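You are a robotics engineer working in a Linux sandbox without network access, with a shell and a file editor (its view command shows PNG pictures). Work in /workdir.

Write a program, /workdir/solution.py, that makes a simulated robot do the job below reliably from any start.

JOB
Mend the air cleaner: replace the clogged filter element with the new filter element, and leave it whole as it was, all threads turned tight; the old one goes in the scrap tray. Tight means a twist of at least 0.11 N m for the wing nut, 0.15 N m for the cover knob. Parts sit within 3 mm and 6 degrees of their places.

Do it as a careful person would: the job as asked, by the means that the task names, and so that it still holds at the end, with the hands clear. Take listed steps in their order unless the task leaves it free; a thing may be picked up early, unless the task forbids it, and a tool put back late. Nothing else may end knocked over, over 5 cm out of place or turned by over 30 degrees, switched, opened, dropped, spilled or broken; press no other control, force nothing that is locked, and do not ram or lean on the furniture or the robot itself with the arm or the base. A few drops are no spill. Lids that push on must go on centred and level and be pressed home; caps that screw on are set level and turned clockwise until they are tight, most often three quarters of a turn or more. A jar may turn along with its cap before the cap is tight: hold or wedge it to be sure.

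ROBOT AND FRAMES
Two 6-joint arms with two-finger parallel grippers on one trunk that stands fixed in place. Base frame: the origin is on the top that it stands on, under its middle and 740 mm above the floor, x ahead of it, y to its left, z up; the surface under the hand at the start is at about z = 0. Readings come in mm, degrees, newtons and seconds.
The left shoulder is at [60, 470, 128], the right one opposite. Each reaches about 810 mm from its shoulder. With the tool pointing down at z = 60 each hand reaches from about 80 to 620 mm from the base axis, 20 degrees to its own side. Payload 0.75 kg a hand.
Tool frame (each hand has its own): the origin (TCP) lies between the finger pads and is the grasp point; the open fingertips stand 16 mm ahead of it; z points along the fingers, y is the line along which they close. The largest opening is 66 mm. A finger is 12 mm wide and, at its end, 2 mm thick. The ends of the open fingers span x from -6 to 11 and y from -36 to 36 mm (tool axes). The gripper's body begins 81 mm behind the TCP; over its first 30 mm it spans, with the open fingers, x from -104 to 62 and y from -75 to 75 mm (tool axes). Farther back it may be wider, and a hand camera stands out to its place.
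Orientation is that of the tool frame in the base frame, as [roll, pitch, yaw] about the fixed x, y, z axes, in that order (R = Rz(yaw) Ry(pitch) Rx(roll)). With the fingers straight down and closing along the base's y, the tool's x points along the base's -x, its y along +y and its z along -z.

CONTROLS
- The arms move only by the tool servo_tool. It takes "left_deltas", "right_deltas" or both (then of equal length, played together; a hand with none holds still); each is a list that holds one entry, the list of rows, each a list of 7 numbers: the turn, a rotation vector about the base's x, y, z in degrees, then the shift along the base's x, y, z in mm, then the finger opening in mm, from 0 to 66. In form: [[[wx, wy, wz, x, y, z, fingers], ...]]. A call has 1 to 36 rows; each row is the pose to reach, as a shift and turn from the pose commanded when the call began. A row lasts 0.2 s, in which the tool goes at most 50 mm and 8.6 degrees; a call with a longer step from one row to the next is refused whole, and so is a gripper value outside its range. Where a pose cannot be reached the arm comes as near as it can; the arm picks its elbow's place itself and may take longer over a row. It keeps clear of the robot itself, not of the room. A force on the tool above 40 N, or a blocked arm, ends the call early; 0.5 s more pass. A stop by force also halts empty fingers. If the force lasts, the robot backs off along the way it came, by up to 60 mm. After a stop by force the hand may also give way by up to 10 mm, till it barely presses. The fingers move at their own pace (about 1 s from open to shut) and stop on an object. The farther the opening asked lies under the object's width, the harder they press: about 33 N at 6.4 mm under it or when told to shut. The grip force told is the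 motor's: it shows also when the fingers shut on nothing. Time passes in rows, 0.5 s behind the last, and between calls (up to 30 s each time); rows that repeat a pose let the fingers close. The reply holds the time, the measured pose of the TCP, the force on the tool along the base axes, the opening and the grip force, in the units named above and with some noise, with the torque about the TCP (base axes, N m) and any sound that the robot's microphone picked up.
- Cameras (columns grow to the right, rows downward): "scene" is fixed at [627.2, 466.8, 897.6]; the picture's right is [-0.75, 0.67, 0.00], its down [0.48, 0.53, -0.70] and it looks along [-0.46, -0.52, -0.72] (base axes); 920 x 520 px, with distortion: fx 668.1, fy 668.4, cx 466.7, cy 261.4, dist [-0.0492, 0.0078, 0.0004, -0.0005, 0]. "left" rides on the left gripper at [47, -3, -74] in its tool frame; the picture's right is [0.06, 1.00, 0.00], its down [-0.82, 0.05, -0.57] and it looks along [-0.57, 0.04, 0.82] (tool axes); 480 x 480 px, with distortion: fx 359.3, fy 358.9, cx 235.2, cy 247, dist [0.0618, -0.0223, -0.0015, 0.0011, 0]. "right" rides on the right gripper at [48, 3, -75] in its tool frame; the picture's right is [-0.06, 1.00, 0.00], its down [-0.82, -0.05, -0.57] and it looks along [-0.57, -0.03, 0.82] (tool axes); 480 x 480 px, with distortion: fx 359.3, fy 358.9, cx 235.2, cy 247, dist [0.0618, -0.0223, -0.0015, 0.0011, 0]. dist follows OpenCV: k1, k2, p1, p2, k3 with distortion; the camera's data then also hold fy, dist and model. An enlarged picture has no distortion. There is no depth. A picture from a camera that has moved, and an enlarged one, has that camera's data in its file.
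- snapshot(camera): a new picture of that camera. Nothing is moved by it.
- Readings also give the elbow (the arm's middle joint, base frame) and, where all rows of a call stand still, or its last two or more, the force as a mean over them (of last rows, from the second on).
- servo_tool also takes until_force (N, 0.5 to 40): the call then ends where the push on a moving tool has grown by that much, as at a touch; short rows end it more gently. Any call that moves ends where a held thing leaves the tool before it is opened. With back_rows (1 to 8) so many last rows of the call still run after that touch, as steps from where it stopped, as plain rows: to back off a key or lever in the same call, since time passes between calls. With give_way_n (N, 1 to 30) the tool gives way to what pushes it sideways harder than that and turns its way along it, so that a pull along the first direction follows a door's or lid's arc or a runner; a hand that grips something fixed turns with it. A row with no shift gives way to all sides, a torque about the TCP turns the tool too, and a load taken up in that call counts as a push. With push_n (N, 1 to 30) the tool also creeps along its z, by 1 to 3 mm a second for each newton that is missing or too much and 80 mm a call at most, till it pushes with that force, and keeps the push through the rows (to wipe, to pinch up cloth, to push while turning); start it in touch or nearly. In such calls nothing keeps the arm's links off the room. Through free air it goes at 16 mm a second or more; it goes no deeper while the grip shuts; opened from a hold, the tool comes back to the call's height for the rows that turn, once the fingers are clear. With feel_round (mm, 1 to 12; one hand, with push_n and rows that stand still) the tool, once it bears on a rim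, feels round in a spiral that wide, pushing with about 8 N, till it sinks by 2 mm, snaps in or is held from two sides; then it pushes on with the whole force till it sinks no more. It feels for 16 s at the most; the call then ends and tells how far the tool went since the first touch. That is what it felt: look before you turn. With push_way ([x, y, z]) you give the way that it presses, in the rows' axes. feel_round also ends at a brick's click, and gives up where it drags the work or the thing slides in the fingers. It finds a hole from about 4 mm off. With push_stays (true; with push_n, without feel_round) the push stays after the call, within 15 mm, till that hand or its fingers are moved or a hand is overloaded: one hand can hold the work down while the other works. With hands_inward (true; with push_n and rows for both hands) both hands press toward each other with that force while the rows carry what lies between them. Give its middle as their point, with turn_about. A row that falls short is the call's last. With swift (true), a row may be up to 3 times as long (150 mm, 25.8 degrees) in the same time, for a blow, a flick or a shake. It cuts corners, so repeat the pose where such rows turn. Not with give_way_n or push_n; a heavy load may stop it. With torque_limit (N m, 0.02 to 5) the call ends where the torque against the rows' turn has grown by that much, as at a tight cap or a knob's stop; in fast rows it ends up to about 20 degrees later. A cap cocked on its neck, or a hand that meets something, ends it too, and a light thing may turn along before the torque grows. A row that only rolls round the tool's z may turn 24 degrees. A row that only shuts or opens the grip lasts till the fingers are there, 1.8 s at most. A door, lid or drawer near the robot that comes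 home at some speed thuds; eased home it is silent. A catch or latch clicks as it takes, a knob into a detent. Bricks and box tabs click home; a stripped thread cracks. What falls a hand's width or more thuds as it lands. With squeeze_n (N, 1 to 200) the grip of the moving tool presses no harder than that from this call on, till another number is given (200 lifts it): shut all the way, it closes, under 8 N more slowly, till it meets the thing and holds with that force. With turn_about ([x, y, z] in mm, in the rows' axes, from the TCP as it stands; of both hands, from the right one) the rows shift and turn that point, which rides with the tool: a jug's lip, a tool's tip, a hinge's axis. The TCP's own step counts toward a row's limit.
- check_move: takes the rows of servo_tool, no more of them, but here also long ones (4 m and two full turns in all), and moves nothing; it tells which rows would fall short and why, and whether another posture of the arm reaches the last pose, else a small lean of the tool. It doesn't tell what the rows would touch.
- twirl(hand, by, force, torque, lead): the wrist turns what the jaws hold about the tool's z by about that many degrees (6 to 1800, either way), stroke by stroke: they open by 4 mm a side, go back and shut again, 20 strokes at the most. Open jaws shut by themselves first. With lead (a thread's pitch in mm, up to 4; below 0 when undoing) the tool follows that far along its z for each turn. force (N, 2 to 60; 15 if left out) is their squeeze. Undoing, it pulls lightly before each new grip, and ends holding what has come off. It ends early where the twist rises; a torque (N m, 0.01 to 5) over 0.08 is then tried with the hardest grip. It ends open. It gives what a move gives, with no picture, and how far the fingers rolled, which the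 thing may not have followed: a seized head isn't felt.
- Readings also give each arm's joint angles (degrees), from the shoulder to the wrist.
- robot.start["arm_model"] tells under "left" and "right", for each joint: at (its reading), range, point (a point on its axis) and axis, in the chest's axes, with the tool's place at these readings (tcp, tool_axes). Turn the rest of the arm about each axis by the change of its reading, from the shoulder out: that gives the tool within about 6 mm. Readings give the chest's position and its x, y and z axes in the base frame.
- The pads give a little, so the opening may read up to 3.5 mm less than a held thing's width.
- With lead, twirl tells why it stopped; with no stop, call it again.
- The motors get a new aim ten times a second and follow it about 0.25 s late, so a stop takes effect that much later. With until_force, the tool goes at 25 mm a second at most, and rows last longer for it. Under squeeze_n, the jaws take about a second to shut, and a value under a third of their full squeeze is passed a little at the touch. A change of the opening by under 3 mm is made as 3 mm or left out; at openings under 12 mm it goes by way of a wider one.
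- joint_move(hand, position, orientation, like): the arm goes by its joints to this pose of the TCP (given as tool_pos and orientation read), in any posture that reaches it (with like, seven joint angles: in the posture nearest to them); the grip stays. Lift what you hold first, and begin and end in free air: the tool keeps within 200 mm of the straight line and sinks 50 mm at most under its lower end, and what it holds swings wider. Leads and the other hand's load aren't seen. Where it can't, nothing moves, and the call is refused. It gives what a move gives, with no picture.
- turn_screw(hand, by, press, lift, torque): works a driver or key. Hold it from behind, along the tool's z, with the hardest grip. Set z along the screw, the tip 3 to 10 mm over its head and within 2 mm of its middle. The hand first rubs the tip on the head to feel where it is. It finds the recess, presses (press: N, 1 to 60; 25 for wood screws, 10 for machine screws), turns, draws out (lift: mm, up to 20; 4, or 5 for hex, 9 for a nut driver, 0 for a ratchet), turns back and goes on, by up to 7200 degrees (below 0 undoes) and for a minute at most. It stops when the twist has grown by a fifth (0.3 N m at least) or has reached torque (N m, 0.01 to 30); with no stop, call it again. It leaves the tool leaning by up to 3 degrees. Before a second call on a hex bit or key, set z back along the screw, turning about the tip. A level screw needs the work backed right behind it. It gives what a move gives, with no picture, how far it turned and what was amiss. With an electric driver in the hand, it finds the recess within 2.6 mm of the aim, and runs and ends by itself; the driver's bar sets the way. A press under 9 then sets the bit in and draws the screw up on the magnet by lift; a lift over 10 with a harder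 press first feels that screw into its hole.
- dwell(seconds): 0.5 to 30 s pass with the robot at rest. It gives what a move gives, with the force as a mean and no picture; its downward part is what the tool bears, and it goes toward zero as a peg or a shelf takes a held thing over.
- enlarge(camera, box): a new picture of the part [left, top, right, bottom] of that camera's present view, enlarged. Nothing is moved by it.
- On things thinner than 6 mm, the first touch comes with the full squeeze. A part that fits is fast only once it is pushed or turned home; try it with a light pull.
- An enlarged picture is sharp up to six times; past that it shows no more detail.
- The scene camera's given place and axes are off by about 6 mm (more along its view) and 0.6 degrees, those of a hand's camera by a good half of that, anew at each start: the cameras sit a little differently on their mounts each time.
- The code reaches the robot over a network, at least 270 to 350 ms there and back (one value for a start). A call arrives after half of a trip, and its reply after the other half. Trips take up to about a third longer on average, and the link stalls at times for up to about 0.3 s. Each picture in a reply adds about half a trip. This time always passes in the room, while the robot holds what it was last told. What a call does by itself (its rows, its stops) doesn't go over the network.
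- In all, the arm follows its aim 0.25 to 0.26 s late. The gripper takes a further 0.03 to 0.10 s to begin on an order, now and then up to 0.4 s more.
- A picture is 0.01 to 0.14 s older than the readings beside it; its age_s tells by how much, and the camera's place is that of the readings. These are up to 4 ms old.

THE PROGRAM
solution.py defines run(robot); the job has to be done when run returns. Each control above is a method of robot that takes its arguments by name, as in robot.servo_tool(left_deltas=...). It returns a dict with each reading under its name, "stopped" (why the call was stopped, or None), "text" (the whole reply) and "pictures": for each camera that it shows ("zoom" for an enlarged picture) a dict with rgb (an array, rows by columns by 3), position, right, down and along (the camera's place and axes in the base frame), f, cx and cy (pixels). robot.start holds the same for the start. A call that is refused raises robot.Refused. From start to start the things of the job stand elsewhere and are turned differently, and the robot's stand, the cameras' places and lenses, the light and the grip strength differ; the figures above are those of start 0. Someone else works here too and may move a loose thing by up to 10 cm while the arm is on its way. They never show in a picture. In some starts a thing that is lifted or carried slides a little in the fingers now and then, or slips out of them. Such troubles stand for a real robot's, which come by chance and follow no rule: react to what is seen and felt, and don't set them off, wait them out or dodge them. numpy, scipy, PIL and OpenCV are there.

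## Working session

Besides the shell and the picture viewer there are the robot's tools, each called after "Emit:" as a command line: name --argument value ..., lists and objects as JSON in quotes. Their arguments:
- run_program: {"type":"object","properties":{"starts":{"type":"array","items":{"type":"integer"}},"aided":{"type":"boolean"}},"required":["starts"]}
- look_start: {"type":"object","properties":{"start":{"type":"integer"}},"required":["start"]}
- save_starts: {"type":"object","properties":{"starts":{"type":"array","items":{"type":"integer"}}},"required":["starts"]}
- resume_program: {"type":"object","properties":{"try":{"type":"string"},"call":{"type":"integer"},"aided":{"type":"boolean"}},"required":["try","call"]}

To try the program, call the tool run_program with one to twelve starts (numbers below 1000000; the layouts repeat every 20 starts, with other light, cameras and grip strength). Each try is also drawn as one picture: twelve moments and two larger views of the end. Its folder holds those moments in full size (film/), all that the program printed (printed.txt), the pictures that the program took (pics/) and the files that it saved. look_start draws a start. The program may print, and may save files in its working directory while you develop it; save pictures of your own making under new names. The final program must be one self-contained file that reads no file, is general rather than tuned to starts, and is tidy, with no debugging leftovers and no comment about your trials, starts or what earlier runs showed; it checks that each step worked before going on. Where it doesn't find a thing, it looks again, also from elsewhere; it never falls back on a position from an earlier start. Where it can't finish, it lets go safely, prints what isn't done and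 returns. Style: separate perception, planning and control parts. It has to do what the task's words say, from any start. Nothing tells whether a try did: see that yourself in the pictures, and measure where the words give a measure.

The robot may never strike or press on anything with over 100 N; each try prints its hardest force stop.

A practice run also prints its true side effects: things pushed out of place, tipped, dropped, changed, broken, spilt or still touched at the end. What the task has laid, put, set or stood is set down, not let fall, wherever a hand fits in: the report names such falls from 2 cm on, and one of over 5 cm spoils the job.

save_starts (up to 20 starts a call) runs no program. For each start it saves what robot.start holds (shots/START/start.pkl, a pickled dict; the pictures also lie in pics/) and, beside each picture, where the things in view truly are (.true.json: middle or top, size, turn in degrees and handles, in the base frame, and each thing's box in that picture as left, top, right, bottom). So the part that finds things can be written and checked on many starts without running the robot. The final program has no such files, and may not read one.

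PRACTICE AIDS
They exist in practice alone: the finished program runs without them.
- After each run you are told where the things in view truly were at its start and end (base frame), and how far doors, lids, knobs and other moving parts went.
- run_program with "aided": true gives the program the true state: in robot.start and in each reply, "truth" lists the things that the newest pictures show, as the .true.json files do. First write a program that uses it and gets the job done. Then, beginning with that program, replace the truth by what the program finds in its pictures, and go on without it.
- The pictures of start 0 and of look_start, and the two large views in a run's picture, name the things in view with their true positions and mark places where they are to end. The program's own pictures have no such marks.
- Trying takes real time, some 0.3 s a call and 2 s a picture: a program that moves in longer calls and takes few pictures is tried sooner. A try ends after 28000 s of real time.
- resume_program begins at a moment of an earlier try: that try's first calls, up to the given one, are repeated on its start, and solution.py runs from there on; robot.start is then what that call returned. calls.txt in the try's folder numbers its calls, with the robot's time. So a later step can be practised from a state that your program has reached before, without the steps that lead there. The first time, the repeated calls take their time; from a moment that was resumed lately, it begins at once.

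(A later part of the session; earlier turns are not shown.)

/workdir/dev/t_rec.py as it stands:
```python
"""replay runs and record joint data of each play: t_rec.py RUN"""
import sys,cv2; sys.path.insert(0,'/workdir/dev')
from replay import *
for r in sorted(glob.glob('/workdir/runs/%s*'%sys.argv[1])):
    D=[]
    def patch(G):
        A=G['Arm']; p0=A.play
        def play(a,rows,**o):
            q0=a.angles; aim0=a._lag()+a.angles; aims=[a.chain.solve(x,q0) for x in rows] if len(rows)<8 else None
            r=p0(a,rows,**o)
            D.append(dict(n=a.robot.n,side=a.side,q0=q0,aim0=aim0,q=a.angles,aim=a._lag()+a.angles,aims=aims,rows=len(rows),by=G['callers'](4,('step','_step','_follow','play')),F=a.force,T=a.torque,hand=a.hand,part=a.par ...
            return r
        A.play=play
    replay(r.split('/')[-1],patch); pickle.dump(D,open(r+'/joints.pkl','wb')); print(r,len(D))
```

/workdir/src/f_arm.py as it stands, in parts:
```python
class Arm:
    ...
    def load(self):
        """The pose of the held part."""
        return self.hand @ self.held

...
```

Emit:
run_program --starts '[0,2,6,13]' --aided true

```text
start 0: the program ran to its end; ended at 1558 s after 1208 calls; force stops 0; side effects: none; picture: runs/030_start0/film.png
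truly, at the start (base frame, mm): new filter element middle [122.0, -273.0, 23.0], turned 36.0 degrees; air cleaner cover middle [170.0, -70.0, 68.0], turned 90.0 degrees; cover knob middle [170.0, -70.0, 121.0], turned 90.0 degrees; scrap top [50.0, 200.0, 4.0], turned 90.0 degrees
truly, at the end (base frame, mm): new filter element middle [169.0, -72.0, 83.0], turned 89.0 degrees; foam sleeve middle [162.0, -60.0, 43.0], turned 89.0 degrees; sealing washer middle [359.0, -154.0, 4.0], turned 89.0 degrees; wide washer middle [359.0, -84.0, 2.0], turned 88.0 degrees; air cleaner cover middle [260.0, -284.0, 42.0], turned 90.0 degrees; wing nut middle [49.0, -162.0, 9.0], turned 90.0 degrees; cover knob middle [288.0, -134.0, 11.0], turned -110.0 degrees; clogged filter element middle [290.0, 17.0, 23.0], turned 90.0 degrees; scrap top [50.0, 200.0, 4.0], turned 90.0 degrees; scrap tray middle [50.0, 200.0, 15.0], turned 90.0 degrees

start 2: the program ran to its end; ended at 1628 s after 1188 calls; force stops 0; side effects: none; picture: runs/030_start2/film.png
truly, at the start (base frame, mm): new filter element middle [55.0, -270.0, 23.0], turned -132.0 degrees; air cleaner cover middle [120.0, -120.0, 68.0], turned 90.0 degrees; cover knob middle [120.0, -120.0, 121.0], turned 90.0 degrees; scrap top [0.0, 150.0, 4.0], turned 90.0 degrees
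truly, at the end (base frame, mm): air cleaner cover middle [120.0, -120.0, 68.0], turned 90.0 degrees; cover knob middle [120.0, -120.0, 121.0], turned -104.0 degrees; clogged filter element middle [-1.0, 154.0, 27.0], turned 90.0 degrees; scrap top [0.0, 150.0, 4.0], turned 90.0 degrees; scrap tray middle [0.0, 150.0, 15.0], turned 90.0 degrees

start 6: the program ran to its end; ended at 1739 s after 1130 calls; force stops 0; side effects: none; picture: runs/030_start6/film.png
truly, at the start (base frame, mm): new filter element middle [338.0, 220.0, 23.0], turned 36.0 degrees; air cleaner cover middle [230.0, 70.0, 68.0], turned -90.0 degrees; cover knob middle [230.0, 70.0, 121.0], turned -90.0 degrees; scrap top [350.0, -200.0, 4.0], turned -90.0 degrees; scrap tray middle [350.0, -200.0, 15.0], turned -90.0 degrees; leaflet middle [522.0, 189.0, 133.0], turned -90.0 degrees
truly, at the end (base frame, mm): air cleaner cover middle [230.0, 70.0, 68.0], turned -90.0 degrees; cover knob middle [230.0, 70.0, 121.0], turned -76.0 degrees; clogged filter element middle [350.0, -199.0, 27.0], turned -89.0 degrees; scrap top [350.0, -200.0, 4.0], turned -90.0 degrees; scrap tray middle [350.0, -200.0, 15.0], turned -90.0 degrees; leaflet middle [522.0, 189.0, 133.0], turned -90.0 degrees

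start 13: the program ran to its end; ended at 944 s after 671 calls; force stops 0; side effects: ac wing is still touched; picture: runs/030_start13/film.png
truly, at the start (base frame, mm): new filter element middle [251.0, 271.0, 23.0], turned -35.0 degrees; air cleaner cover middle [130.0, -30.0, 68.0], turned -90.0 degrees; cover knob middle [130.0, -30.0, 121.0], turned -90.0 degrees; scrap top [250.0, -300.0, 4.0], turned -90.0 degrees; leaflet middle [461.0, -89.0, 133.0], turned -79.0 degrees; scrap tray middle [250.0, -300.0, 15.0], turned -90.0 degrees
truly, at the end (base frame, mm): new filter element middle [251.0, 271.0, 23.0], turned -35.0 degrees; foam sleeve middle [130.0, -30.0, 43.0], turned -91.0 degrees; wide washer middle [130.0, -31.0, 82.0], turned -143.0 degrees; air cleaner cover middle [127.0, 261.0, 42.0], turned -90.0 degrees; wing nut middle [218.0, 382.0, 310.0], turned -45.0 degrees; cover knob middle [138.0, 131.0, 11.0], turned 113.0 degrees; clogged filter element middle [131.0, -30.0, 49.0], turned -91.0 degrees; scrap top [250.0, -300.0, 4.0], turned -90.0 degrees; scrap tray middle [250.0, -300.0, 15.0], turned -90.0 degrees; leaflet middle [461.0, -89.0, 133.0], turned -79.0 degrees
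While clearing the left hand: something is in the way of the wing nut.
```

```bash
cd /workdir && for s in 0 2 6 13; do echo "--- $s"; grep -E '^!!!|^DONE|^FAILED' runs/030_start$s/dev.txt | cut -c1-170 | head -24; done; grep -E "^END|^===" runs/030_start6/dev.txt | cut -c1-100 | tail -32
```

```text
--- 0
!!! TROUBLE play<play<glide<lift_off the clogged filter element left the fingers
!!! TROUBLE measure<slide_on<install<attempt the new filter element lies askew in the fingers
!!! TROUBLE measure<slide_on<install<attempt the new filter element lies askew in the fingers
!!! TROUBLE measure<slide_on<install<attempt the new filter element lies askew in the fingers
!!! SURPRISE checked<park<free_hand<recover view 1047 cells 10 at [ 25.5 -236.5] near [ 140. -250. 0.]
!!! TROUBLE measure<slide_on<install<attempt the new filter element lies askew in the fingers
!!! TROUBLE play<play<glide<lift_off the new filter element left the fingers
!!! TROUBLE play<play<glide<lift_off the new filter element left the fingers
FAILED the new filter element left the fingers
--- 2
!!! TROUBLE measure<slide_on<install<attempt the cover lies askew in the fingers
DONE 1623.0
--- 6
!!! SURPRISE checked<remove<attempt<att view 478 cells 41 at [437.93 4.63] near [340. 0. 0.]
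!!! SURPRISE checked<remove<attempt<att view 494 cells 8 at [443.75 -23.75] near [340. -10. 0.]
!!! SURPRISE checked<remove<attempt<att view 510 cells 11 at [445.45 -22.73] near [340. -10. 0.]
!!! SURPRISE checked<pick<install<attempt view 584 cells 24 at [428.33 209.17] near [335.11 218.24 0.49]
!!! SURPRISE checked<pick<scrap<attempt view 1062 cells 20 at [432.5 15. ] near [338.35 -13.13 0.34]
!!! SURPRISE checked<pick<scrap<attempt view 1074 cells 27 at [434.81 11.48] near [338.92 -12.3 0.49]
!!! SURPRISE checked<pick<scrap<attempt view 1086 cells 27 at [435.56 11.11] near [339.36 -12.14 0.29]
DONE 1734.2
--- 13
!!! TROUBLE set_down<park<remove<attempt something is in the way of the wing nut
!!! TROUBLE set_down<park<free_hand<recover something is in the way of the wing nut
!!! TROUBLE set_down<park<free_hand<recover something is in the way of the wing nut
!!! TROUBLE set_down<park<free_hand<recover something is in the way of the wing nut
!!! TROUBLE set_down<park<free_hand<recover something is in the way of the wing nut
!!! TROUBLE set_down<park<free_hand<recover something is in the way of the wing nut
FAILED something is in the way of the wing nut
!!! TROUBLE set_down<park<free_hand<leave something is in the way of the wing nut
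=== STEP remove cover knob call 42 t 73.2
=== STEP remove cover call 170 t 275.7
=== STEP remove wing nut call 216 t 338.6
=== STEP remove wide washer call 394 t 603.3
=== STEP remove sealing washer call 434 t 654.9
=== STEP remove clogged filter element call 476 t 710.6
=== STEP install new filter element call 580 t 877.1
END new filter element [-1. -0. 49.] yaw 90.0 tilt 0
END foam sleeve [-0. 1. 43.] yaw -90.0 tilt 0
=== STEP install sealing washer call 645 t 967.5
END new filter element [-1. -0. 49.] yaw 90.0 tilt 0
END foam sleeve [-0. 1. 43.] yaw -90.0 tilt 0
END sealing washer [-1. -0. 76.] yaw -89.0 tilt 0
=== STEP install wide washer call 688 t 1020.6
END new filter element [-1. -0. 49.] yaw 90.0 tilt 0
END foam sleeve [-0. 1. 43.] yaw -90.0 tilt 0
END sealing washer [-1. -0. 76.] yaw -89.0 tilt 0
END wide washer [-1. -0. 82.] yaw -87.0 tilt 0
=== STEP install wing nut call 728 t 1068.6
END new filter element [ 0. 0. 49.] yaw 90.0 tilt 0
END foam sleeve [-0. 1. 43.] yaw -90.0 tilt 0
END wide washer [ 1. 0. 82.] yaw -101.0 tilt 0
END wing nut [ 0. 0. 93.] yaw 67.0 tilt 0
=== STEP install cover call 890 t 1340.2
END new filter element [ 0. 0. 49.] yaw 90.0 tilt 0
END air cleaner cover [ 0. 0. 68.] yaw -90.0 tilt 0
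END wing nut [ 0. 0. 93.] yaw 67.0 tilt 0
=== STEP install cover knob call 931 t 1388.6
END new filter element [ 0. 0. 49.] yaw 90.0 tilt 0
END air cleaner cover [ 0. 0. 68.] yaw -90.0 tilt 0
END cover knob [ 0. 0. 121.] yaw -76.0 tilt 0
=== STEP scrap clogged filter element call 1057 t 1614.4
```

```bash
cd /workdir && cat > dev/lg.sh <<'E'
# lg.sh RUN_START FROM TO : compact log
awk -v a=$2 -v b=$3 '/^[0-9]+ t/{n=$1} n>=a && n<=b' /workdir/runs/$1/dev.txt | sed -E 's/ t[0-9]+ [lr] / /; s/<(attempt|att)//g; s/lag \[[^]]*\] //; s/Tz [-0-9.]+ //; s/\[ /[/g; s/stopped in row [0-9]+ \([a-z ]+\): //' | cut -c1-${4:-150}
E
grep -n "=== STEP" runs/030_start0/dev.txt | tail -2; n=$(grep -B1 -m1 '!!! TROUBLE' runs/030_start0/dev.txt | head -1 | cut -d' ' -f1); sh dev/lg.sh 030_start0 $((n-18)) $((n+45)) 190
```

```text
471:=== STEP remove clogged filter element call 460 t 672.8
538:=== STEP install new filter element call 529 t 755.1
459 rise<set_down<park [359.7 -161. 55.5] h89 tl0.2 F [1 1 -7] w 51.4  
SEE sealing washer see_on_bench<set_down c0.82 s1.00 v1.00 [359.4 -159.7 -0.8] moved [-0.6 0.7 -0.8 0. 0. 0.4] ERR [0.9 -0.8 -0.8] yaw 0.0 tilt 0.0/0
=== STEP remove clogged filter element call 460 t 672.8
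461 travel<fly<view_from [258.7 -46.1 218.5] h65 tl0.1 F [-6 -12 -7] w 66.0  
463 travel<fly<approach [169.2 -73.7 130.1] h90 tl0.1 F [-1 0 4] w 54.0  
464 hover<approach<grasp_on_stud [169. -75.9 121.1] h90 tl0.1 F [0 1 5] w 54.0  
465 hover<approach<grasp_on_stud [170.1 -75.8 113.9] h90 tl0.4 F [1 0 4] w 54.0  
466 hover<approach<grasp_on_stud [169. -74.9 107.8] h90 tl0.2 F [1 1 4] w 54.0  
SEE clogged filter element sight_on_stud<see_on_stud c0.82 s0.95 v0.92 [169.6 -77.4 25.1] moved [0.4 -1.9 -0.9 0.2 -0. -0.5] ERR [0.3 -1.9 -0.9] yaw -0.5 tilt 0.2/0
468 glide<grasp_on_stud<remove [169.5 -76.3 99.8] h90 tl0.3 F [0 0 4] w 54.0  
469 glide<grasp_on_stud<remove [169.6 -76.5 92.1] h90 tl0.3 F [0 1 4] w 54.0  
470 glide<grasp_on_stud<remove [169.2 -77.5 86.7] h90 tl0.3 F [2 1 4] w 54.0  
471 glide<grasp_on_stud<remove [169.4 -78. 83.6] h90 tl0.3 F [0 0 5] w 54.0  
472 glide<grasp_on_stud<remove [169.3 -77.7 80.3] h90 tl0.3 F [0 0 5] w 54.0  
473 glide<grasp_on_stud<remove [168.9 -77.6 78.5] h90 tl0.3 F [1 1 4] w 54.0  
SEE clogged filter element sight_on_stud<see_on_stud c0.82 s0.89 v0.92 [169.8 -76.5 24.1] moved [0.6 -1. -1.9 0.4 -0. -0.1] ERR [0.6 -1.1 -1.9] yaw -0.1 tilt 0.4/0
475 grip<grasp<grasp_on_stud [169.2 -77.2 77.6] h90 tl0.2 F [2 5 7] w 44.9  
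476 glide<lift_off<remove [169.3 -77.9 83.8] h90 tl0.2 F [0 3 -6] w 44.9  
477 glide<lift_off<remove [169.3 -77.3 92.3] h90 tl0.2 F [1 2 -5] w 45.1  
!!! TROUBLE play<play<glide<lift_off the clogged filter element left the fingers
479 relax<release<free_hand [169.6 -76.8 95.3] h90 tl0.5 F [3 1 -6] w 9.1  
480 grip<release<free_hand [170.1 -76.6 95.5] h90 tl0.6 F [0 2 -3] w 40.6  
481 travel<fly<view_from [168.7 -72.7 133.4] h90 tl1.2 F [1 2 -6] w 65.5  
SEE clogged filter element sight_on_stud<seek_on_stud c0.80 s0.93 v0.91 [169.9 -76.8 26.1] moved [0.6 -1.3 0.1 -0. -0.1 -1. ] ERR [-0.4 -2.3 0.1] yaw -0.0 tilt 0.1/0
483 travel<fly<view_from [264.5 -46.5 222.1] h64 tl0.9 F [-6 -11 -6] w 65.5  
485 travel<fly<approach [168.4 -72.8 132.3] h90 tl1.0 F [1 0 4] w 53.5  
486 hover<approach<grasp_on_stud [169.6 -74. 122.8] h90 tl0.6 F [0 1 4] w 53.5  
487 hover<approach<grasp_on_stud [170.1 -74.6 115.1] h90 tl0.4 F [0 1 4] w 53.5  
488 hover<approach<grasp_on_stud [169.7 -75.2 107. ] h90 tl0.1 F [0 1 4] w 53.5  
SEE clogged filter element sight_on_stud<see_on_stud c0.81 s0.91 v0.92 [170.2 -76.6 25.2] moved [1. -1.1 -0.8 0.2 -0.1 -1.1] ERR [-0.1 -2.2 -0.8] yaw -0.1 tilt 0.3/0
490 glide<grasp_on_stud<remove [170.3 -76.7 99.4] h90 tl0.3 F [0 -3 2] w 53.5  
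491 glide<grasp_on_stud<remove [170. -76.3 93.6] h90 tl0.3 F [-1 1 5] w 53.5  
492 glide<grasp_on_stud<remove [170.3 -75.8 89.9] h90 tl0.3 F [1 1 4] w 53.5  
493 glide<grasp_on_stud<remove [170. -76.3 86.6] h90 tl0.3 F [0 1 5] w 53.5  
494 glide<grasp_on_stud<remove [169.9 -76.4 84.3] h90 tl0.3 F [1 0 4] w 53.5  
495 glide<grasp_on_stud<remove [170. -76.3 81.9] h90 tl0.2 F [0 0 4] w 53.5  
496 glide<grasp_on_stud<remove [169.9 -76.4 79.7] h90 tl0.2 F [1 2 3] w 53.5  
SEE clogged filter element sight_on_stud<see_on_stud c0.82 s0.86 v0.92 [170.3 -75.8 24.2] moved [1.1 -0.3 -1.8 0.3 -0. -0.6] ERR [0. -1.4 -1.8] yaw 0.4 tilt 0.3/0
498 grip<grasp<grasp_on_stud [169.5 -76. 79.3] h90 tl0.3 F [1 1 6] w 44.9  
499 glide<lift_off<remove [170.4 -75.3 87. ] h90 tl0.2 F [0 0 -8] w 44.9  
500 glide<lift_off<remove [170.4 -75.9 95.4] h90 tl0.1 F [0 0 -8] w 45.1  
501 glide<lift_off<remove [170.5 -74.7 105.8] h90 tl0.3 F [1 0 -7] w 44.9  
502 glide<lift_off<remove [170.1 -74.7 115.8] h90 tl0.7 F [1 2 -7] w 44.9  
503 glide<lift_off<remove [169.6 -75. 127.9] h90 tl1.1 F [1 4 -6] w 44.9  
504 glide<lift_off<remove [171.8 -74.7 137.9] h90 tl1.3 F [1 3 -6] w 44.9  
505 glide<lift_off<remove [170.6 -74.3 147.8] h90 tl1.2 F [0 2 -6] w 44.9  
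506 glide<lift_off<remove [169.7 -74.1 159.5] h90 tl1.4 F [1 3 -6] w 44.9  
507 glide<lift_off<remove [170.4 -73.1 169.1] h90 tl1.7 F [1 2 -6] w 44.9  
508 glide<lift_off<remove [170.1 -74.2 177.9] h90 tl1.6 F [0 2 -6] w 44.9  
509 glide<lift_off<remove [170.3 -73.7 181.7] h90 tl1.9 F [0 3 -6] w 44.9  
510 travel<fly<view_from [264.9 -46.1 220.2] h64 tl0.3 F [-7 -13 -7] w 44.9  
512 travel<fly<approach [288.2 11.2 90.7] h90 tl0.1 F [1 2 2] w 44.9  
513 hover<approach<set_down [289.4 10.3 87.8] h90 tl0.0 F [1 2 2] w 44.9  
514 hover<approach<set_down [289.4 9.6 76.5] h90 tl0.1 F [1 2 4] w 44.9  
515 hover<approach<set_down [289.2 9. 70.3] h90 tl0.5 F [-2 -3 3] w 44.9  
SEE clogged filter element see_held<set_down c0.84 s0.95 v0.99 [288.3 10.7 13. ] moved [0.1 2.3 -3.6 2.2 -0.1 -0.3] ERR [0.4 -0.9 -2. ] yaw -0.5 tilt 1.8/1
517 glide<set_down<park [290.5 10.8 64.8] h90 tl0.3 F [0 1 3] w 44.9  
518 glide<set_down<park [290.6 10.4 61.7] h90 tl0.6 F [-4 -10 0] w 44.9  
519 glide<set_down<park [288.7 9.7 57.8] h90 tl1.2 F [-3 -6 1] w 44.9  
520 glide<set_down<park [290.3 9.8 55.3] h90 tl1.3 F [-1 -3 3] w 44.9  
521 glide<set_down<park [290.3 9.9 55.1] h90 tl1.2 F [-3 -8 3] w 44.9  
522 glide<set_down<park [290.3 9.8 55.1] h90 tl1.2 F [-3 -8 7] w 44.9  
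```

```bash
cd /workdir && n=$(grep -B1 -m1 '!!! TROUBLE' runs/030_start13/dev.txt | head -1 | cut -d' ' -f1); awk -v a=$((n-8)) -v b=$((n+18)) '/^[0-9]+ t/{n=$1} n>=a && n<=b' runs/030_start13/dev.txt | cut -c1-170; grep -E "glide<grasp_to_turn" runs/030_start13/dev.txt | sed -E 's/.* F (\[[^]]*\]).*/\1/' | tail -30 | tr '\n' ' '
```

```text
608 t851 l travel<fly<approach [197.7 149.7 47.6] h-90 tl0.5 lag [ 1. 0.2 -1.7] F [ 2 -2 4] Tz 0.07 w 15.2  
609 t852 l hover<approach<set_down [198.9 151.1 40.1] h-90 tl0.4 lag [ 1.1 -0.1 -1.3] F [ 0 -1 4] Tz 0.0 w 15.2  
610 t854 l hover<approach<set_down [199.3 149.1 35.6] h-90 tl0.2 lag [ 1.2 -0.4 -1.4] F [-1 2 3] Tz -0.05 w 15.2  
611 t855 l hover<approach<set_down [199.2 149.6 28.2] h-90 tl0.1 lag [ 1.2 -0.1 -1.4] F [ 0 -2 3] Tz 0.08 w 15.2  
SEE wing nut see_held<set_down c0.86 s0.91 v0.91 [201.1 153.6 21.4] moved [0.1 2.3 2.8 0.1 0.3 0.2] ERR [-2.1 4.7 1.1] yaw 0.2 tilt 0.6/0
613 t856 l glide<set_down<park [199. 148.1 21.5] h-90 tl0.3 lag [ 1.1 -0.2 -1.3] F [ 0 -1 3] Tz -0.03 w 15.2  
614 t857 l glide<set_down<park [198.6 146.8 16.8] h-90 tl0.5 lag [ 1.1 -0. -1.6] F [ 1 -2 5] Tz 0.0 w 15.2  
615 t858 l glide<set_down<park [198.7 146.6 15.7] h-90 tl0.5 lag [ 1.5 0.1 -2. ] F [-3 4 14] Tz 0.13 w 15.2  
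!!! TROUBLE set_down<park<remove<attempt something is in the way of the wing nut
616 t863 l travel<fly<view_from [176.5 203.2 222.9] h-66 tl0.6 lag [-1.4 1.6 -1.3] F [ 4 -8 2] Tz -0.02 w 15.2  
618 t866 l travel<fly<approach [199.3 144.9 47. ] h-90 tl0.4 lag [ 1. 0.2 -1.5] F [ 0 -1 4] Tz 0.02 w 15.2  
619 t867 l hover<approach<set_down [198.9 145.6 39.1] h-90 tl0.4 lag [ 1. 0. -1.1] F [ 0 -1 3] Tz 0.02 w 15.2  
620 t868 l hover<approach<set_down [199.9 146.6 32.5] h-90 tl0.5 lag [ 0.7 0.4 -1.9] F [ 0 -1 3] Tz -0.06 w 15.2  
621 t869 l hover<approach<set_down [199.9 145.7 26.6] h-90 tl0.5 lag [ 1. 0.2 -1.5] F [-1 -1 4] Tz -0.02 w 15.2  
SEE wing nut see_held<set_down c0.84 s0.91 v0.91 [201.6 149.6 20.1] moved [-0. 0.2 0.2 0.3 0.2 0.1] ERR [-1.6 4.7 1.8] yaw -0.4 tilt 0.2/1
623 t870 l glide<set_down<park [199. 146.4 20.1] h-90 tl0.7 lag [ 1.2 0. -1.3] F [ 0 -2 4] Tz -0.03 w 15.2  
624 t872 l glide<set_down<park [198.8 146. 15.8] h-90 tl0.8 lag [ 1.5 0.1 -1.8] F [-1 0 17] Tz 0.05 w 15.2  
!!! TROUBLE set_down<park<free_hand<recover something is in the way of the wing nut
625 t876 l travel<fly<view_from [174.8 204.4 222.7] h-66 tl0.7 lag [-0.9 1.2 -1. ] F [ 3 -8 4] Tz 0.0 w 15.2  
627 t879 l travel<fly<approach [198.9 145.4 48. ] h-90 tl0.9 lag [ 1.1 0.2 -1.5] F [ 1 -1 4] Tz 0.03 w 15.2  
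628 t880 l hover<approach<set_down [199.1 144.4 40.6] h-90 tl0.9 lag [ 1. 0.3 -1.4] F [ 0 -1 4] Tz 0.05 w 15.2  
629 t881 l hover<approach<set_down [199.4 146.3 32.4] h-90 tl0.7 lag [ 1. 0.1 -1.2] F [ 0 -1 4] Tz 0.07 w 15.2  
630 t882 l hover<approach<set_down [199.6 146.1 26.4] h-90 tl0.8 lag [ 1.1 0. -1.2] F [ 0 -2 4] Tz 0.08 w 15.2  
SEE wing nut see_held<set_down c0.84 s0.91 v0.91 [201.2 150. 20.1] moved [-0. -0. -0. 0. 0.2 -0. ] ERR [-2. 5.2 1.7] yaw -0.4 tilt 0.2/1
632 t884 l glide<set_down<park [198.3 146.6 19.8] h-90 tl0.3 lag [ 1. 0.2 -1.6] F [ 1 -1 4] Tz -0.02 w 15.2  
633 t885 l glide<set_down<park [198.5 146. 15.6] h-90 tl0.4 lag [ 1.3 0.2 -2. ] F [-2 2 14] Tz 0.06 w 15.2  
!!! TROUBLE set_down<park<free_hand<recover something is in the way of the wing nut
[ 1 -2 4] [0 7 0] [ 0 -2 4] [ 1 -2 4] [ 1 -2 4] [0 1 3] [0 0 3] [0 3 2] [-1 8 0] [ 1 -1 4] [ 1 -3 15] [0 4 8] [ 0 -4 11] [0 3 6] [ 1 -2 5] [ 0 -2 4] [ 0 -2 4] [ 1 -1 5] [ 0 -6 14] [ 1 -2 4] [-1 -3 3] [ 1 -2 6] [ 1 -2 4] [ 2 -2 4] [ 1 -4 7] [ 0 -2 4] [ 1 -2 3] [ 0 -2 6] [ 0 -2 4] [0 1 4] 
```

```bash
cd /workdir && sh dev/lg.sh 030_start13 560 608 190
```

```text
560 glide<follows_pull<unscrew [123.5 -11.8 100.1] h73 tl0.4 F [-2 10 -9] w 14.3  
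561 glide<follows_pull<unscrew [123.4 -11.8 100.1] h73 tl0.4 F [-1 12 -11] w 14.3  
562 glide<follows_pull<unscrew [123.5 -11.8 100.2] h72 tl0.6 F [-1 12 -10] w 14.3  
563 glide<follows_pull<unscrew [123.5 -11.8 100.2] h72 tl0.7 F [1 -1 -6] w 14.3  
564 glide<follows_pull<unscrew [123.4 -11.8 100.2] h73 tl0.7 F [1 -1 -5] w 14.3  
565 glide<follows_pull<unscrew [123.4 -11.8 100.3] h72 tl1.1 F [-1 10 -10] w 14.3  
566 glide<follows_pull<unscrew [123.4 -11.8 100.2] h72 tl1.5 F [-1 9 -10] w 14.3  
567 glide<follows_pull<unscrew [123.3 -11.9 100. ] h72 tl1.8 F [-1 8 -8] w 14.3  
568 glide<follows_pull<unscrew [123.2 -11.9 100.1] h72 tl2.1 F [-1 10 -10] w 14.3  
569 glide<follows_pull<unscrew [123.2 -11.9 100.1] h73 tl2.3 F [-1 12 -12] w 14.3  
570 relax<release<unscrew [123.1 -11.9 100.1] h73 tl2.7 F [-3 17 3] w 14.3  
571 grip<release<unscrew [131.6 -13.9 100.7] h73 tl3.2 F [0 7 4] w 50.2  
572 travel<grasp_to_turn<unscrew [121.6 -14.6 111.2] h-107 tl0.6 F [0 2 -4] w 50.4  
SEE wing nut sight_on_stud<see_on_stud c0.75 s0.85 v0.74 [123.9 -11.8 92.7] moved [0.1 2.2 2.2 0. 0.1 -38.5] ERR [0.1 2.2 1.3] yaw 0.5 tilt 0.1/0
574 travel<grasp_to_turn<unscrew [122.7 -15. 115.6] h51 tl1.2 F [2 -15 1] w 50.4  
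575 grip<grasp_to_turn<unscrew [122.2 -13.9 115.8] h51 tl1.4 F [2 -10 -2] w 23.3  
576 glide<grasp_to_turn<unscrew [125.4 -13.8 103.5] h52 tl2.5 F [0 -2 4] w 23.3  
577 grip<grasp<grasp_to_turn [122.8 -13.5 102.8] h51 tl2.8 F [-2 5 5] w 15.4  
578 roll<unscrew<remove [123.5 -13.6 102.6] h73 tl3.3 F [-2 17 9] w 15.4  
579 glide<follows_pull<unscrew [123.5 -13.8 102.4] h73 tl3.6 F [-1 16 -11] w 15.4  
580 glide<follows_pull<unscrew [123.5 -13.8 102.4] h73 tl3.8 F [-1 12 -10] w 15.4  
581 glide<follows_pull<unscrew [123.5 -13.8 102.4] h73 tl3.8 F [-1 7 -8] w 15.4  
582 glide<follows_pull<unscrew [123.5 -13.8 102.4] h73 tl3.8 F [0 0 -5] w 15.4  
583 glide<follows_pull<unscrew [123.5 -13.9 102.5] h73 tl4.0 F [-1 10 -10] w 15.4  
584 glide<follows_pull<unscrew [123.5 -13.9 102.5] h73 tl4.0 F [-1 10 -10] w 15.4  
585 glide<follows_pull<unscrew [123.4 -13.9 102.5] h73 tl4.1 F [-2 9 -9] w 15.4  
586 glide<follows_pull<unscrew [123.4 -13.9 102.5] h73 tl4.3 F [-2 16 -14] w 15.4  
587 relax<release<unscrew [123.3 -13.9 102.5] h73 tl4.6 F [-3 17 2] w 15.4  
588 grip<release<unscrew [123.1 -14.5 100.6] h73 tl4.7 F [0 8 1] w 50.4  
589 travel<grasp_to_turn<unscrew [122.7 -15.1 111.4] h-107 tl0.8 F [-2 15 -3] w 50.4  
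SEE wing nut sight_on_stud<see_on_stud c0.78 s0.90 v0.70 [123.8 -11.9 93.1] moved [-0.1 2.1 2.6 0. 0.2 -15.8] ERR [-0.1 2.1 1.8] yaw 0.2 tilt 0.2/0
591 grip<grasp_to_turn<unscrew [122.6 -15.4 111.5] h-107 tl0.8 F [-1 12 -2] w 23.3  
592 glide<grasp_to_turn<unscrew [124.4 -15.5 99.7] h-106 tl1.5 F [0 1 4] w 23.3  
593 grip<grasp<grasp_to_turn [120.6 -15.2 99.8] h-106 tl1.8 F [-1 9 3] w 15.2  
594 roll<unscrew<remove [124.4 -10. 99.6] h72 tl0.6 F [0 -3 8] w 15.2  
595 glide<follows_pull<unscrew [124.3 -9.9 99.7] h72 tl0.6 F [0 8 -4] w 15.2  
596 glide<follows_pull<unscrew [124.3 -10.5 102.3] h72 tl0.5 F [-2 9 -4] w 15.2  
597 glide<follows_pull<unscrew [124.9 -10.2 103.3] h72 tl0.5 F [-1 7 -5] w 15.2  
598 glide<follows_pull<unscrew [124.5 -11.1 105.2] h72 tl0.5 F [0 8 -3] w 15.2  
599 glide<lift_off<remove [124.5 -11.5 112.6] h72 tl0.5 F [0 7 -4] w 15.2  
600 glide<lift_off<remove [124.4 -11.7 118.2] h72 tl0.4 F [0 5 -5] w 15.2  
601 glide<lift_off<remove [125.3 -11.9 121.8] h72 tl0.8 F [0 2 -5] w 15.2  
602 glide<lift_off<remove [124.1 -11.2 124.7] h72 tl0.8 F [0 2 -6] w 15.2  
603 glide<lift_off<remove [126. -11.2 130.4] h73 tl1.4 F [-1 4 -4] w 15.2  
604 glide<lift_off<remove [124.4 -11.9 133.4] h72 tl1.4 F [0 2 -5] w 15.2  
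605 glide<lift_off<remove [125.7 -12.4 136.4] h72 tl1.9 F [-2 5 -5] w 15.2  
606 travel<fly<view_from [173.6 206.5 220.9] h-66 tl0.6 F [3 -9 2] w 15.2  
608 travel<fly<approach [197.7 149.7 47.6] h-90 tl0.5 F [2 -2 4] w 15.2  
```

```bash
cd /workdir && sh dev/lg.sh 030_start0 529 600 190 | grep -v "hover<"
```

```text
530 travel<fly<see_sleeve [168.2 -91.1 129.6] h90 tl0.6 F [0 1 5] w 66.0  
SEE foam sleeve see_sleeve<install c0.83 s0.94 v0.90 [169.4 -72.6 24.9] moved [0.2 2.9 -1.1 -0.2 0. -0.2] ERR [0.2 -0.1 -1.1] yaw -0.2 tilt 0.2/0
532 travel<fly<view_from [103.1 -339.7 230.6] h72 tl1.8 F [1 5 2] w 66.0  
534 travel<fly<approach [122.1 -274.4 123.5] h36 tl1.2 F [1 0 3] w 66.0  
SEE new filter element see_on_bench<pick c0.97 s0.97 v1.00 [121.5 -278.4 -1.1] moved [-0.2 -0.6 -1.7 -0. 0. -0.1] ERR [-0.3 0.2 -1.1] yaw 0.1 tilt 0.1/0
539 glide<pick<install [124.2 -280.4 86.3] h37 tl1.0 F [0 0 4] w 66.0  
540 glide<pick<install [121.7 -279.7 79.8] h35 tl0.3 F [1 -1 5] w 66.0  
541 glide<pick<install [120.4 -280. 72. ] h36 tl0.2 F [1 -1 5] w 66.0  
542 glide<pick<install [123. -281.2 64.7] h37 tl1.2 F [1 1 5] w 66.0  
543 glide<pick<install [121.8 -280.8 58. ] h35 tl0.9 F [0 -1 4] w 66.0  
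544 glide<pick<install [119.9 -279.4 54.7] h36 tl0.7 F [1 0 5] w 66.0  
545 glide<pick<install [123.7 -280.9 53.2] h36 tl1.6 F [1 2 4] w 66.0  
546 glide<pick<install [121.3 -279.7 52.4] h36 tl0.8 F [0 1 4] w 66.0  
SEE new filter element see_on_bench<pick c0.96 s0.97 v1.00 [121.5 -278.7 -1.5] moved [-0. -0.3 -0.4 0.1 -0.2 -0.1] ERR [-0.4 -0.2 -1.5] yaw 0.1 tilt 0.2/0
548 grip<grasp<pick [119.6 -279.6 51.3] h36 tl0.8 F [0 0 5] w 44.9  
549 rise<pick<install [119.9 -278.6 99.4] h36 tl1.7 F [1 2 -6] w 44.9  
550 travel<fly<approach [172.2 -76.8 155.3] h90 tl0.3 F [-1 0 4] w 44.9  
SEE new filter element see_held<measure c0.97 s0.90 v0.98 [169.5 -76.6 77.8] moved [-0.1 0.5 0.3 0.3 0. -0. ] ERR [0.4 -1.2 -2.2] yaw 0.2 tilt 0.6/1
555 glide<slide_on<install [167.5 -77.3 130.7] h89 tl1.4 F [0 0 -5] w 44.9  
556 glide<slide_on<install [171.4 -78.5 130.8] h90 tl0.5 F [0 4 -4] w 44.9  
557 glide<slide_on<install [167.9 -77.8 131.7] h90 tl1.7 F [0 0 -5] w 44.9  
558 trim<slide_on<install [170.9 -78.2 131.7] h91 tl1.1 F [-2 0 -4] w 44.9  
559 trim<slide_on<install [168.8 -78.1 132. ] h89 tl2.0 F [-2 -6 -4] w 44.9  
560 trim<slide_on<install [171.4 -78.5 131.9] h90 tl1.6 F [-1 -3 -2] w 44.9  
561 trim<slide_on<install [167.6 -77.5 132.3] h90 tl2.8 F [0 3 1] w 44.9  
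562 trim<slide_on<install [171.3 -78.7 132. ] h91 tl1.9 F [-2 -3 -1] w 44.9  
563 trim<slide_on<install [167.5 -77.3 132.2] h89 tl3.2 F [-3 -7 -2] w 44.9  
564 trim<slide_on<install [171.5 -78.5 132.2] h90 tl2.4 F [-1 -4 -1] w 44.9  
565 trim<slide_on<install [167.9 -77.8 132.6] h90 tl3.7 F [0 0 1] w 44.9  
566 glide<slide_on<install [171.8 -78.1 127.1] h90 tl3.1 F [0 1 4] w 44.9  
567 glide<slide_on<install [169.3 -76.9 121.5] h89 tl4.2 F [1 1 4] w 44.9  
568 glide<slide_on<install [172.9 -78.3 114.9] h90 tl3.6 F [0 1 3] w 44.9  
569 glide<slide_on<install [169.7 -77.1 109.6] h89 tl5.2 F [1 0 6] w 45.1  
570 glide<slide_on<install [170.6 -77.9 103.9] h91 tl5.1 F [1 0 7] w 45.1  
571 glide<slide_on<install [170.2 -76.9 99.6] h89 tl5.9 F [0 0 6] w 44.9  
572 glide<slide_on<install [171.5 -79.9 90.9] h91 tl5.7 F [-1 -5 -1] w 44.6  
573 glide<slide_on<install [169.9 -77.8 86.5] h89 tl6.8 F [0 -1 9] w 44.9  
574 glide<slide_on<install [171.7 -78. 90. ] h90 tl6.6 F [0 0 -6] w 44.6  
575 glide<slide_on<install [169.6 -76.7 93.9] h89 tl7.6 F [1 3 -7] w 44.6  
576 glide<slide_on<install [171.7 -77.7 96.3] h90 tl7.4 F [1 4 -6] w 44.6  
SEE new filter element see_held<measure c0.98 s1.00 v0.89 [165.2 -77.3 51.8] moved [1.1 -3.3 7.7 -4.6 -0.1 0.3] ERR [-0.2 -0.9 -1.4] yaw -0.4 tilt 7.4/7
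578 glide<slide_on<install [170. -78.9 91. ] h89 tl8.5 F [0 1 2] w 44.6  
579 glide<slide_on<install [169.8 -78. 87.7] h89 tl9.3 F [2 3 9] w 44.9  
580 glide<slide_on<install [170.2 -79. 83.3] h90 tl9.3 F [1 2 9] w 44.9  
581 glide<slide_on<install [170.2 -78. 81.1] h89 tl10.1 F [1 1 10] w 44.9  
582 glide<slide_on<install [169.8 -77.8 82. ] h89 tl11.1 F [2 1 -7] w 44.9  
583 glide<slide_on<install [170.9 -76.8 91. ] h89 tl11.5 F [3 6 -4] w 44.9  
SEE new filter element see_held<measure c0.98 s0.99 v0.88 [162.8 -73.5 49.4] moved [0.3 -0.3 2.2 0.3 -0.3 -0.8] ERR [-0.7 -0.9 -2. ] yaw -0.2 tilt 9.7/7
585 glide<slide_on<install [169.1 -76.1 89.2] h90 tl12.8 F [1 2 12] w 44.9  
586 trim<slide_on<install [170.1 -77.6 87.5] h90 tl12.5 F [-1 0 4] w 44.6  
587 trim<slide_on<install [169.7 -77.7 87.9] h89 tl13.2 F [1 1 4] w 44.6  
588 glide<slide_on<install [169.8 -76.3 85.6] h89 tl14.1 F [2 0 13] w 45.1  
589 glide<slide_on<install [171.6 -78.3 87.7] h91 tl13.3 F [1 4 -7] w 44.9  
590 glide<slide_on<install [168.8 -78.8 94. ] h89 tl14.3 F [1 2 -7] w 44.9  
591 glide<slide_on<install [170.8 -78.8 96.2] h90 tl13.8 F [1 5 -6] w 44.9  
SEE new filter element see_held<measure c0.97 s0.99 v0.89 [162.5 -75.8 58. ] moved [0.8 -1.6 3.3 -0.7 -0.2 -0.2] ERR [-0.4 -0.6 -1.5] yaw -1.1 tilt 11.3/9
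593 glide<slide_on<install [170.6 -76.8 90.3] h90 tl14.9 F [0 1 5] w 44.9  
594 glide<slide_on<install [170.7 -77.4 86. ] h90 tl14.9 F [1 2 8] w 44.9  
595 trim<slide_on<install [170.8 -77.4 85.8] h90 tl14.9 F [0 2 3] w 44.6  
596 trim<slide_on<install [171.1 -77.8 85.8] h90 tl14.8 F [0 3 2] w 44.6  
597 trim<slide_on<install [169.3 -79.2 86.5] h90 tl15.3 F [-2 -3 0] w 44.6  
598 trim<slide_on<install [171.2 -78.2 86.1] h90 tl15.1 F [0 0 2] w 44.6  
599 trim<slide_on<install [170.1 -77. 87. ] h89 tl16.1 F [1 1 0] w 44.6  
600 trim<slide_on<install [170.1 -77.2 87.1] h90 tl16.0 F [0 3 1] w 44.6  
```

```bash
cd /workdir && cat dev/replay.py; grep -c "out of reach" runs/030_start*/dev.txt; grep "out of reach" runs/030_start13/dev.txt | cut -c1-260 | head -5
```

```text
import re,pickle,glob,numpy as np
def replay(run,patch=None,src=None):
    d=glob.glob('/workdir/runs/%s*'%run)[0]; n=len(pickle.load(open(d+'/replies.pkl','rb')))-1
    G={}; exec(open(src or d+'/solution.py').read().replace("open('dev.txt','w')","open('/tmp/dev.txt','w')"),G); G['RESUME']=(run,n); G['save']=lambda:None
    if patch: patch(G)
    class R: start={}; Refused=type('Refused',(Exception,),{})
    G['run'](R()); return G
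runs/030_start0/dev.txt:0
runs/030_start13/dev.txt:0
runs/030_start2/dev.txt:0
runs/030_start6/dev.txt:0
```

```bash
cd /workdir && ls runs/030_start0 && sed -i 's/sag=a.sag,/sag=a.sag,slack=a.slack,ways=a.ways,/' dev/t_rec.py && time python dev/t_rec.py 030_start0 & cd /workdir; sleep 1; python dev/t_rec.py 030_start13; wait; cat > /tmp/t.py <<'E'
import pickle,sys,numpy as np
np.set_printoptions(precision=2,suppress=True,linewidth=220,floatmode='fixed',sign=' ')
D=pickle.load(open('/workdir/runs/%s/joints.pkl'%sys.argv[1],'rb')); a,b=int(sys.argv[2]),int(sys.argv[3]); last=None
for d in D:
    if len(sys.argv)>4:
        if d['n']//int(sys.argv[4])!=last and a<=d['n']<=b: print(d['n'],d['side'][0],'sag',d['sag'],'slack',d['slack']); last=d['n']//int(sys.argv[4])
    elif a<=d['n']<=b: print(d['n'],d['by'][:9].ljust(9),'ask',d['aim']-d['q0'],'moved',d['q']-d['q0'],'lag',d['aim']-d['q'],np.round(d['F']).astype(int))
E
python /tmp/t.py 030_start0 40 640 40; python /tmp/t.py 030_start13 40 640 60
```

```text
bench.pkl
calls.txt
dev.txt
film
film.png
log.pkl
pics
printed.txt
replies.pkl
solution.py
While clearing the left hand: something is in the way of the wing nut.
/workdir/runs/030_start13 606
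/workdir/runs/030_start0 1054
41 r sag [ 0.00 -0.55  0.00  0.00 -0.80  0.10] slack [ 0.15  0.85  0.40  0.08  0.22  0.12]
80 r sag [ 0.00 -0.70 -0.01  0.00 -0.86  0.12] slack [ 0.15  0.75  0.40  0.08  0.26  0.13]
120 r sag [ 0.00 -0.70 -0.01  0.00 -0.86  0.12] slack [ 0.15  0.75  0.40  0.08  0.26  0.13]
160 r sag [ 0.00 -0.70 -0.01  0.00 -0.86  0.12] slack [ 0.15  0.75  0.40  0.08  0.26  0.13]
200 r sag [ 0.09 -0.58 -0.05 -0.19 -0.73  0.26] slack [ 0.21  0.81  0.34  0.21  0.21  0.21]
240 r sag [ 0.08 -0.49  0.12 -0.07 -0.83  0.27] slack [ 0.27  0.67  0.43  0.21  0.34  0.39]
280 r sag [ 0.08 -0.49  0.12 -0.07 -0.83  0.27] slack [ 0.27  0.67  0.43  0.21  0.34  0.39]
321 r sag [ 0.08 -0.49  0.12 -0.07 -0.83  0.27] slack [ 0.27  0.67  0.43  0.21  0.34  0.39]
360 r sag [ 0.08 -0.49  0.12 -0.07 -0.83  0.27] slack [ 0.27  0.67  0.43  0.21  0.34  0.39]
400 r sag [ 0.08 -0.32 -0.22 -0.12 -0.50  0.38] slack [ 0.27  0.63  0.31  0.24  0.24  0.32]
440 r sag [ 0.08 -0.55 -0.29 -0.15 -0.43  0.25] slack [ 0.27  0.75  0.38  0.16  0.33  0.26]
480 r sag [ 0.08 -0.58 -0.30 -0.20 -0.44  0.34] slack [ 0.27  0.74  0.44  0.21  0.36  0.26]
520 r sag [ 0.10 -0.47 -0.49 -0.27  0.01  0.31] slack [ 0.26  0.82  0.31  0.26  0.06  0.21]
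560 r sag [-0.54  0.15  0.06  0.33 -0.51 -0.24] slack [ 0.68  0.67  0.44  0.70  0.28  0.53]
600 r sag [-0.54  0.15  0.06  0.33 -0.51 -0.24] slack [ 0.68  0.67  0.44  0.70  0.28  0.53]
640 r sag [-0.54  0.15  0.06  0.33 -0.51 -0.24] slack [ 0.68  0.67  0.44  0.70  0.28  0.53]
41 l sag [ 0.00 -0.55  0.00  0.00 -0.80  0.10] slack [ 0.15  0.85  0.40  0.08  0.22  0.12]
60 l sag [ 0.00 -0.55  0.00  0.00 -0.80  0.10] slack [ 0.15  0.85  0.40  0.08  0.22  0.12]
120 l sag [ 0.00 -0.55  0.00  0.00 -0.80  0.10] slack [ 0.15  0.85  0.40  0.08  0.22  0.12]
180 l sag [ 0.05 -0.25  0.17 -0.21 -1.14  0.26] slack [ 0.23  0.69  0.44  0.20  0.19  0.23]
240 l sag [ 0.17  0.37  0.21 -0.31 -1.44  0.36] slack [ 0.19  0.78  0.36  0.18  0.25  0.18]
300 l sag [ 0.17  0.37  0.21 -0.31 -1.44  0.36] slack [ 0.19  0.78  0.36  0.18  0.25  0.18]
360 l sag [ 0.17  0.37  0.21 -0.31 -1.44  0.36] slack [ 0.19  0.78  0.36  0.18  0.25  0.18]
420 l sag [ 0.17  0.37  0.21 -0.31 -1.44  0.36] slack [ 0.19  0.78  0.36  0.18  0.25  0.18]
480 l sag [ 0.17  0.37  0.21 -0.31 -1.44  0.36] slack [ 0.19  0.78  0.36  0.18  0.25  0.18]
540 l sag [ 0.17  0.37  0.21 -0.31 -1.44  0.36] slack [ 0.19  0.78  0.36  0.18  0.25  0.18]
600 l sag [ 0.17  0.37  0.21 -0.31 -1.44  0.36] slack [ 0.19  0.78  0.36  0.18  0.25  0.18]
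real	1m12.642s
user	1m12.469s
sys	0m0.461s
```

```bash
cd /workdir && (python dev/t_rec.py 030_start2 & python dev/t_rec.py 030_start6; wait); cat dev/t_plot.py | head -30; cat > /tmp/u.py <<'E'
import pickle,sys,numpy as np,cv2
np.set_printoptions(precision=3,suppress=True,linewidth=220)
rows=[]
for run in ('030_start0','030_start13','030_start2','030_start6'):
    D=pickle.load(open('/workdir/runs/%s/joints.pkl'%run,'rb')); side=max('left','right',key=lambda s:sum(d['side']==s for d in D)); D=[d for d in D if d['side']==side]
    lag=np.array([d['aim']-d['q'] for d in D]); tau=np.array([ (d['J'][:3].T@d['F'])*180/np.pi/1000+d['J'][3:].T@d['T'] for d in D]); n=np.array([d['n'] for d in D])
    # differences of neighbours at nearly the same posture
    q=np.array([d['q'] for d in D]); ok=np.abs(np.diff(q[:,:5],axis=0)).max(1)<3
    dl,dt=np.diff(lag,axis=0)[ok],np.diff(tau,axis=0)[ok]
    k=(dl*dt).sum(0)/(dl*dl).sum(0); print(run,'K',k,'res deg',np.median(np.abs(dt/k-dl),axis=0)*1.48/1.41,'sd dl',dl.std(0))
    ims=[]
    for j in range(6):
        im=np.full((200,300,3),255,np.uint8); cv2.line(im,(0,100),(300,100),(200,200,200))
        for y in (-1,1): cv2.line(im,(0,100+y*50),(300,100+y*50),(230,230,230))
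        for a,b,c in zip(n,lag[:,j],lag[:,j]-tau[:,j]/k[j]):
            cv2.circle(im,(int(a/4),int(100-b*50)),0,(200,200,255),-1)
        for a,b,c in zip(n,lag[:,j],lag[:,j]-tau[:,j]/k[j]):
            cv2.circle(im,(int(a/4),int(100-c*50)),0,(0,0,0),-1)
        cv2.putText(im,'%s j%d'%(run[4:],j),(3,12),0,.4,(255,0,0)); im[:,-1]=0; im[-1]=0; ims.append(im)
    rows.append(np.hstack(ims))
cv2.imwrite('/tmp/a.png',np.vstack(rows))
E
python /tmp/u.py
```

```text
/workdir/runs/030_start2 1042
/workdir/runs/030_start6 958
from dv import *
rows=[]
for r in sorted(glob.glob('/workdir/runs/%s*'%sys.argv[1])):
    D=pickle.load(open(r+'/joints.pkl','rb')); side=D[100]['side']
    D=[d for d in D if d['side']==side and d['rows']==1 and ('glide' in d['by'] or 'hover' in d['by']) and not d['stopped']]
    ims=[]
    for j in range(6):
        im=np.full((260,260,3),255,np.uint8); S=40 if j in(1,2,4) else 110
        for k in np.arange(-3,3.1,0.5):
            cv2.line(im,(0,int(130-k*S)),(260,int(130-k*S)),(220,220,220) if k else (0,0,0)); cv2.line(im,(int(130+k*S),0),(int(130+k*S),260),(220,220,220) if k else (0,0,0))
        for d in D:
            x=d['aim'][j]-d['q0'][j]; y=d['q'][j]-d['q0'][j]
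            free='hover' in d['by'] or d['hand'][2,3]>140 or 40<d['hand'][2,3]<60
            cv2.circle(im,(int(130+x*S),int(130-y*S)),1,(0,0,255) if free else (255,120,0),-1)
        ims.append(im)
    rows+=ims
sheet(rows,6)
030_start0 K [-0.503 -2.482 -2.754 -0.369 -0.893 -0.056] res deg [0.46  0.207 0.282 0.331 0.356 0.694] sd dl [0.158 0.511 0.28  0.352 0.347 0.415]
030_start13 K [-0.685 -1.773 -4.57  -0.344  0.738 -0.042] res deg [0.365 0.49  0.277 0.379 0.988 0.718] sd dl [0.169 0.513 0.347 0.254 0.387 0.318]
030_start2 K [-0.805 -2.03  -4.165 -0.416 -0.115 -0.065] res deg [0.235 0.23  0.184 0.308 2.074 0.561] sd dl [0.152 0.494 0.356 0.273 0.278 0.42 ]
030_start6 K [-0.651 -1.385 -3.001 -0.398 -0.023 -0.067] res deg [ 0.359  0.348  0.321  0.34  16.455  0.476] sd dl [0.144 0.607 0.341 0.244 0.324 0.417]
```

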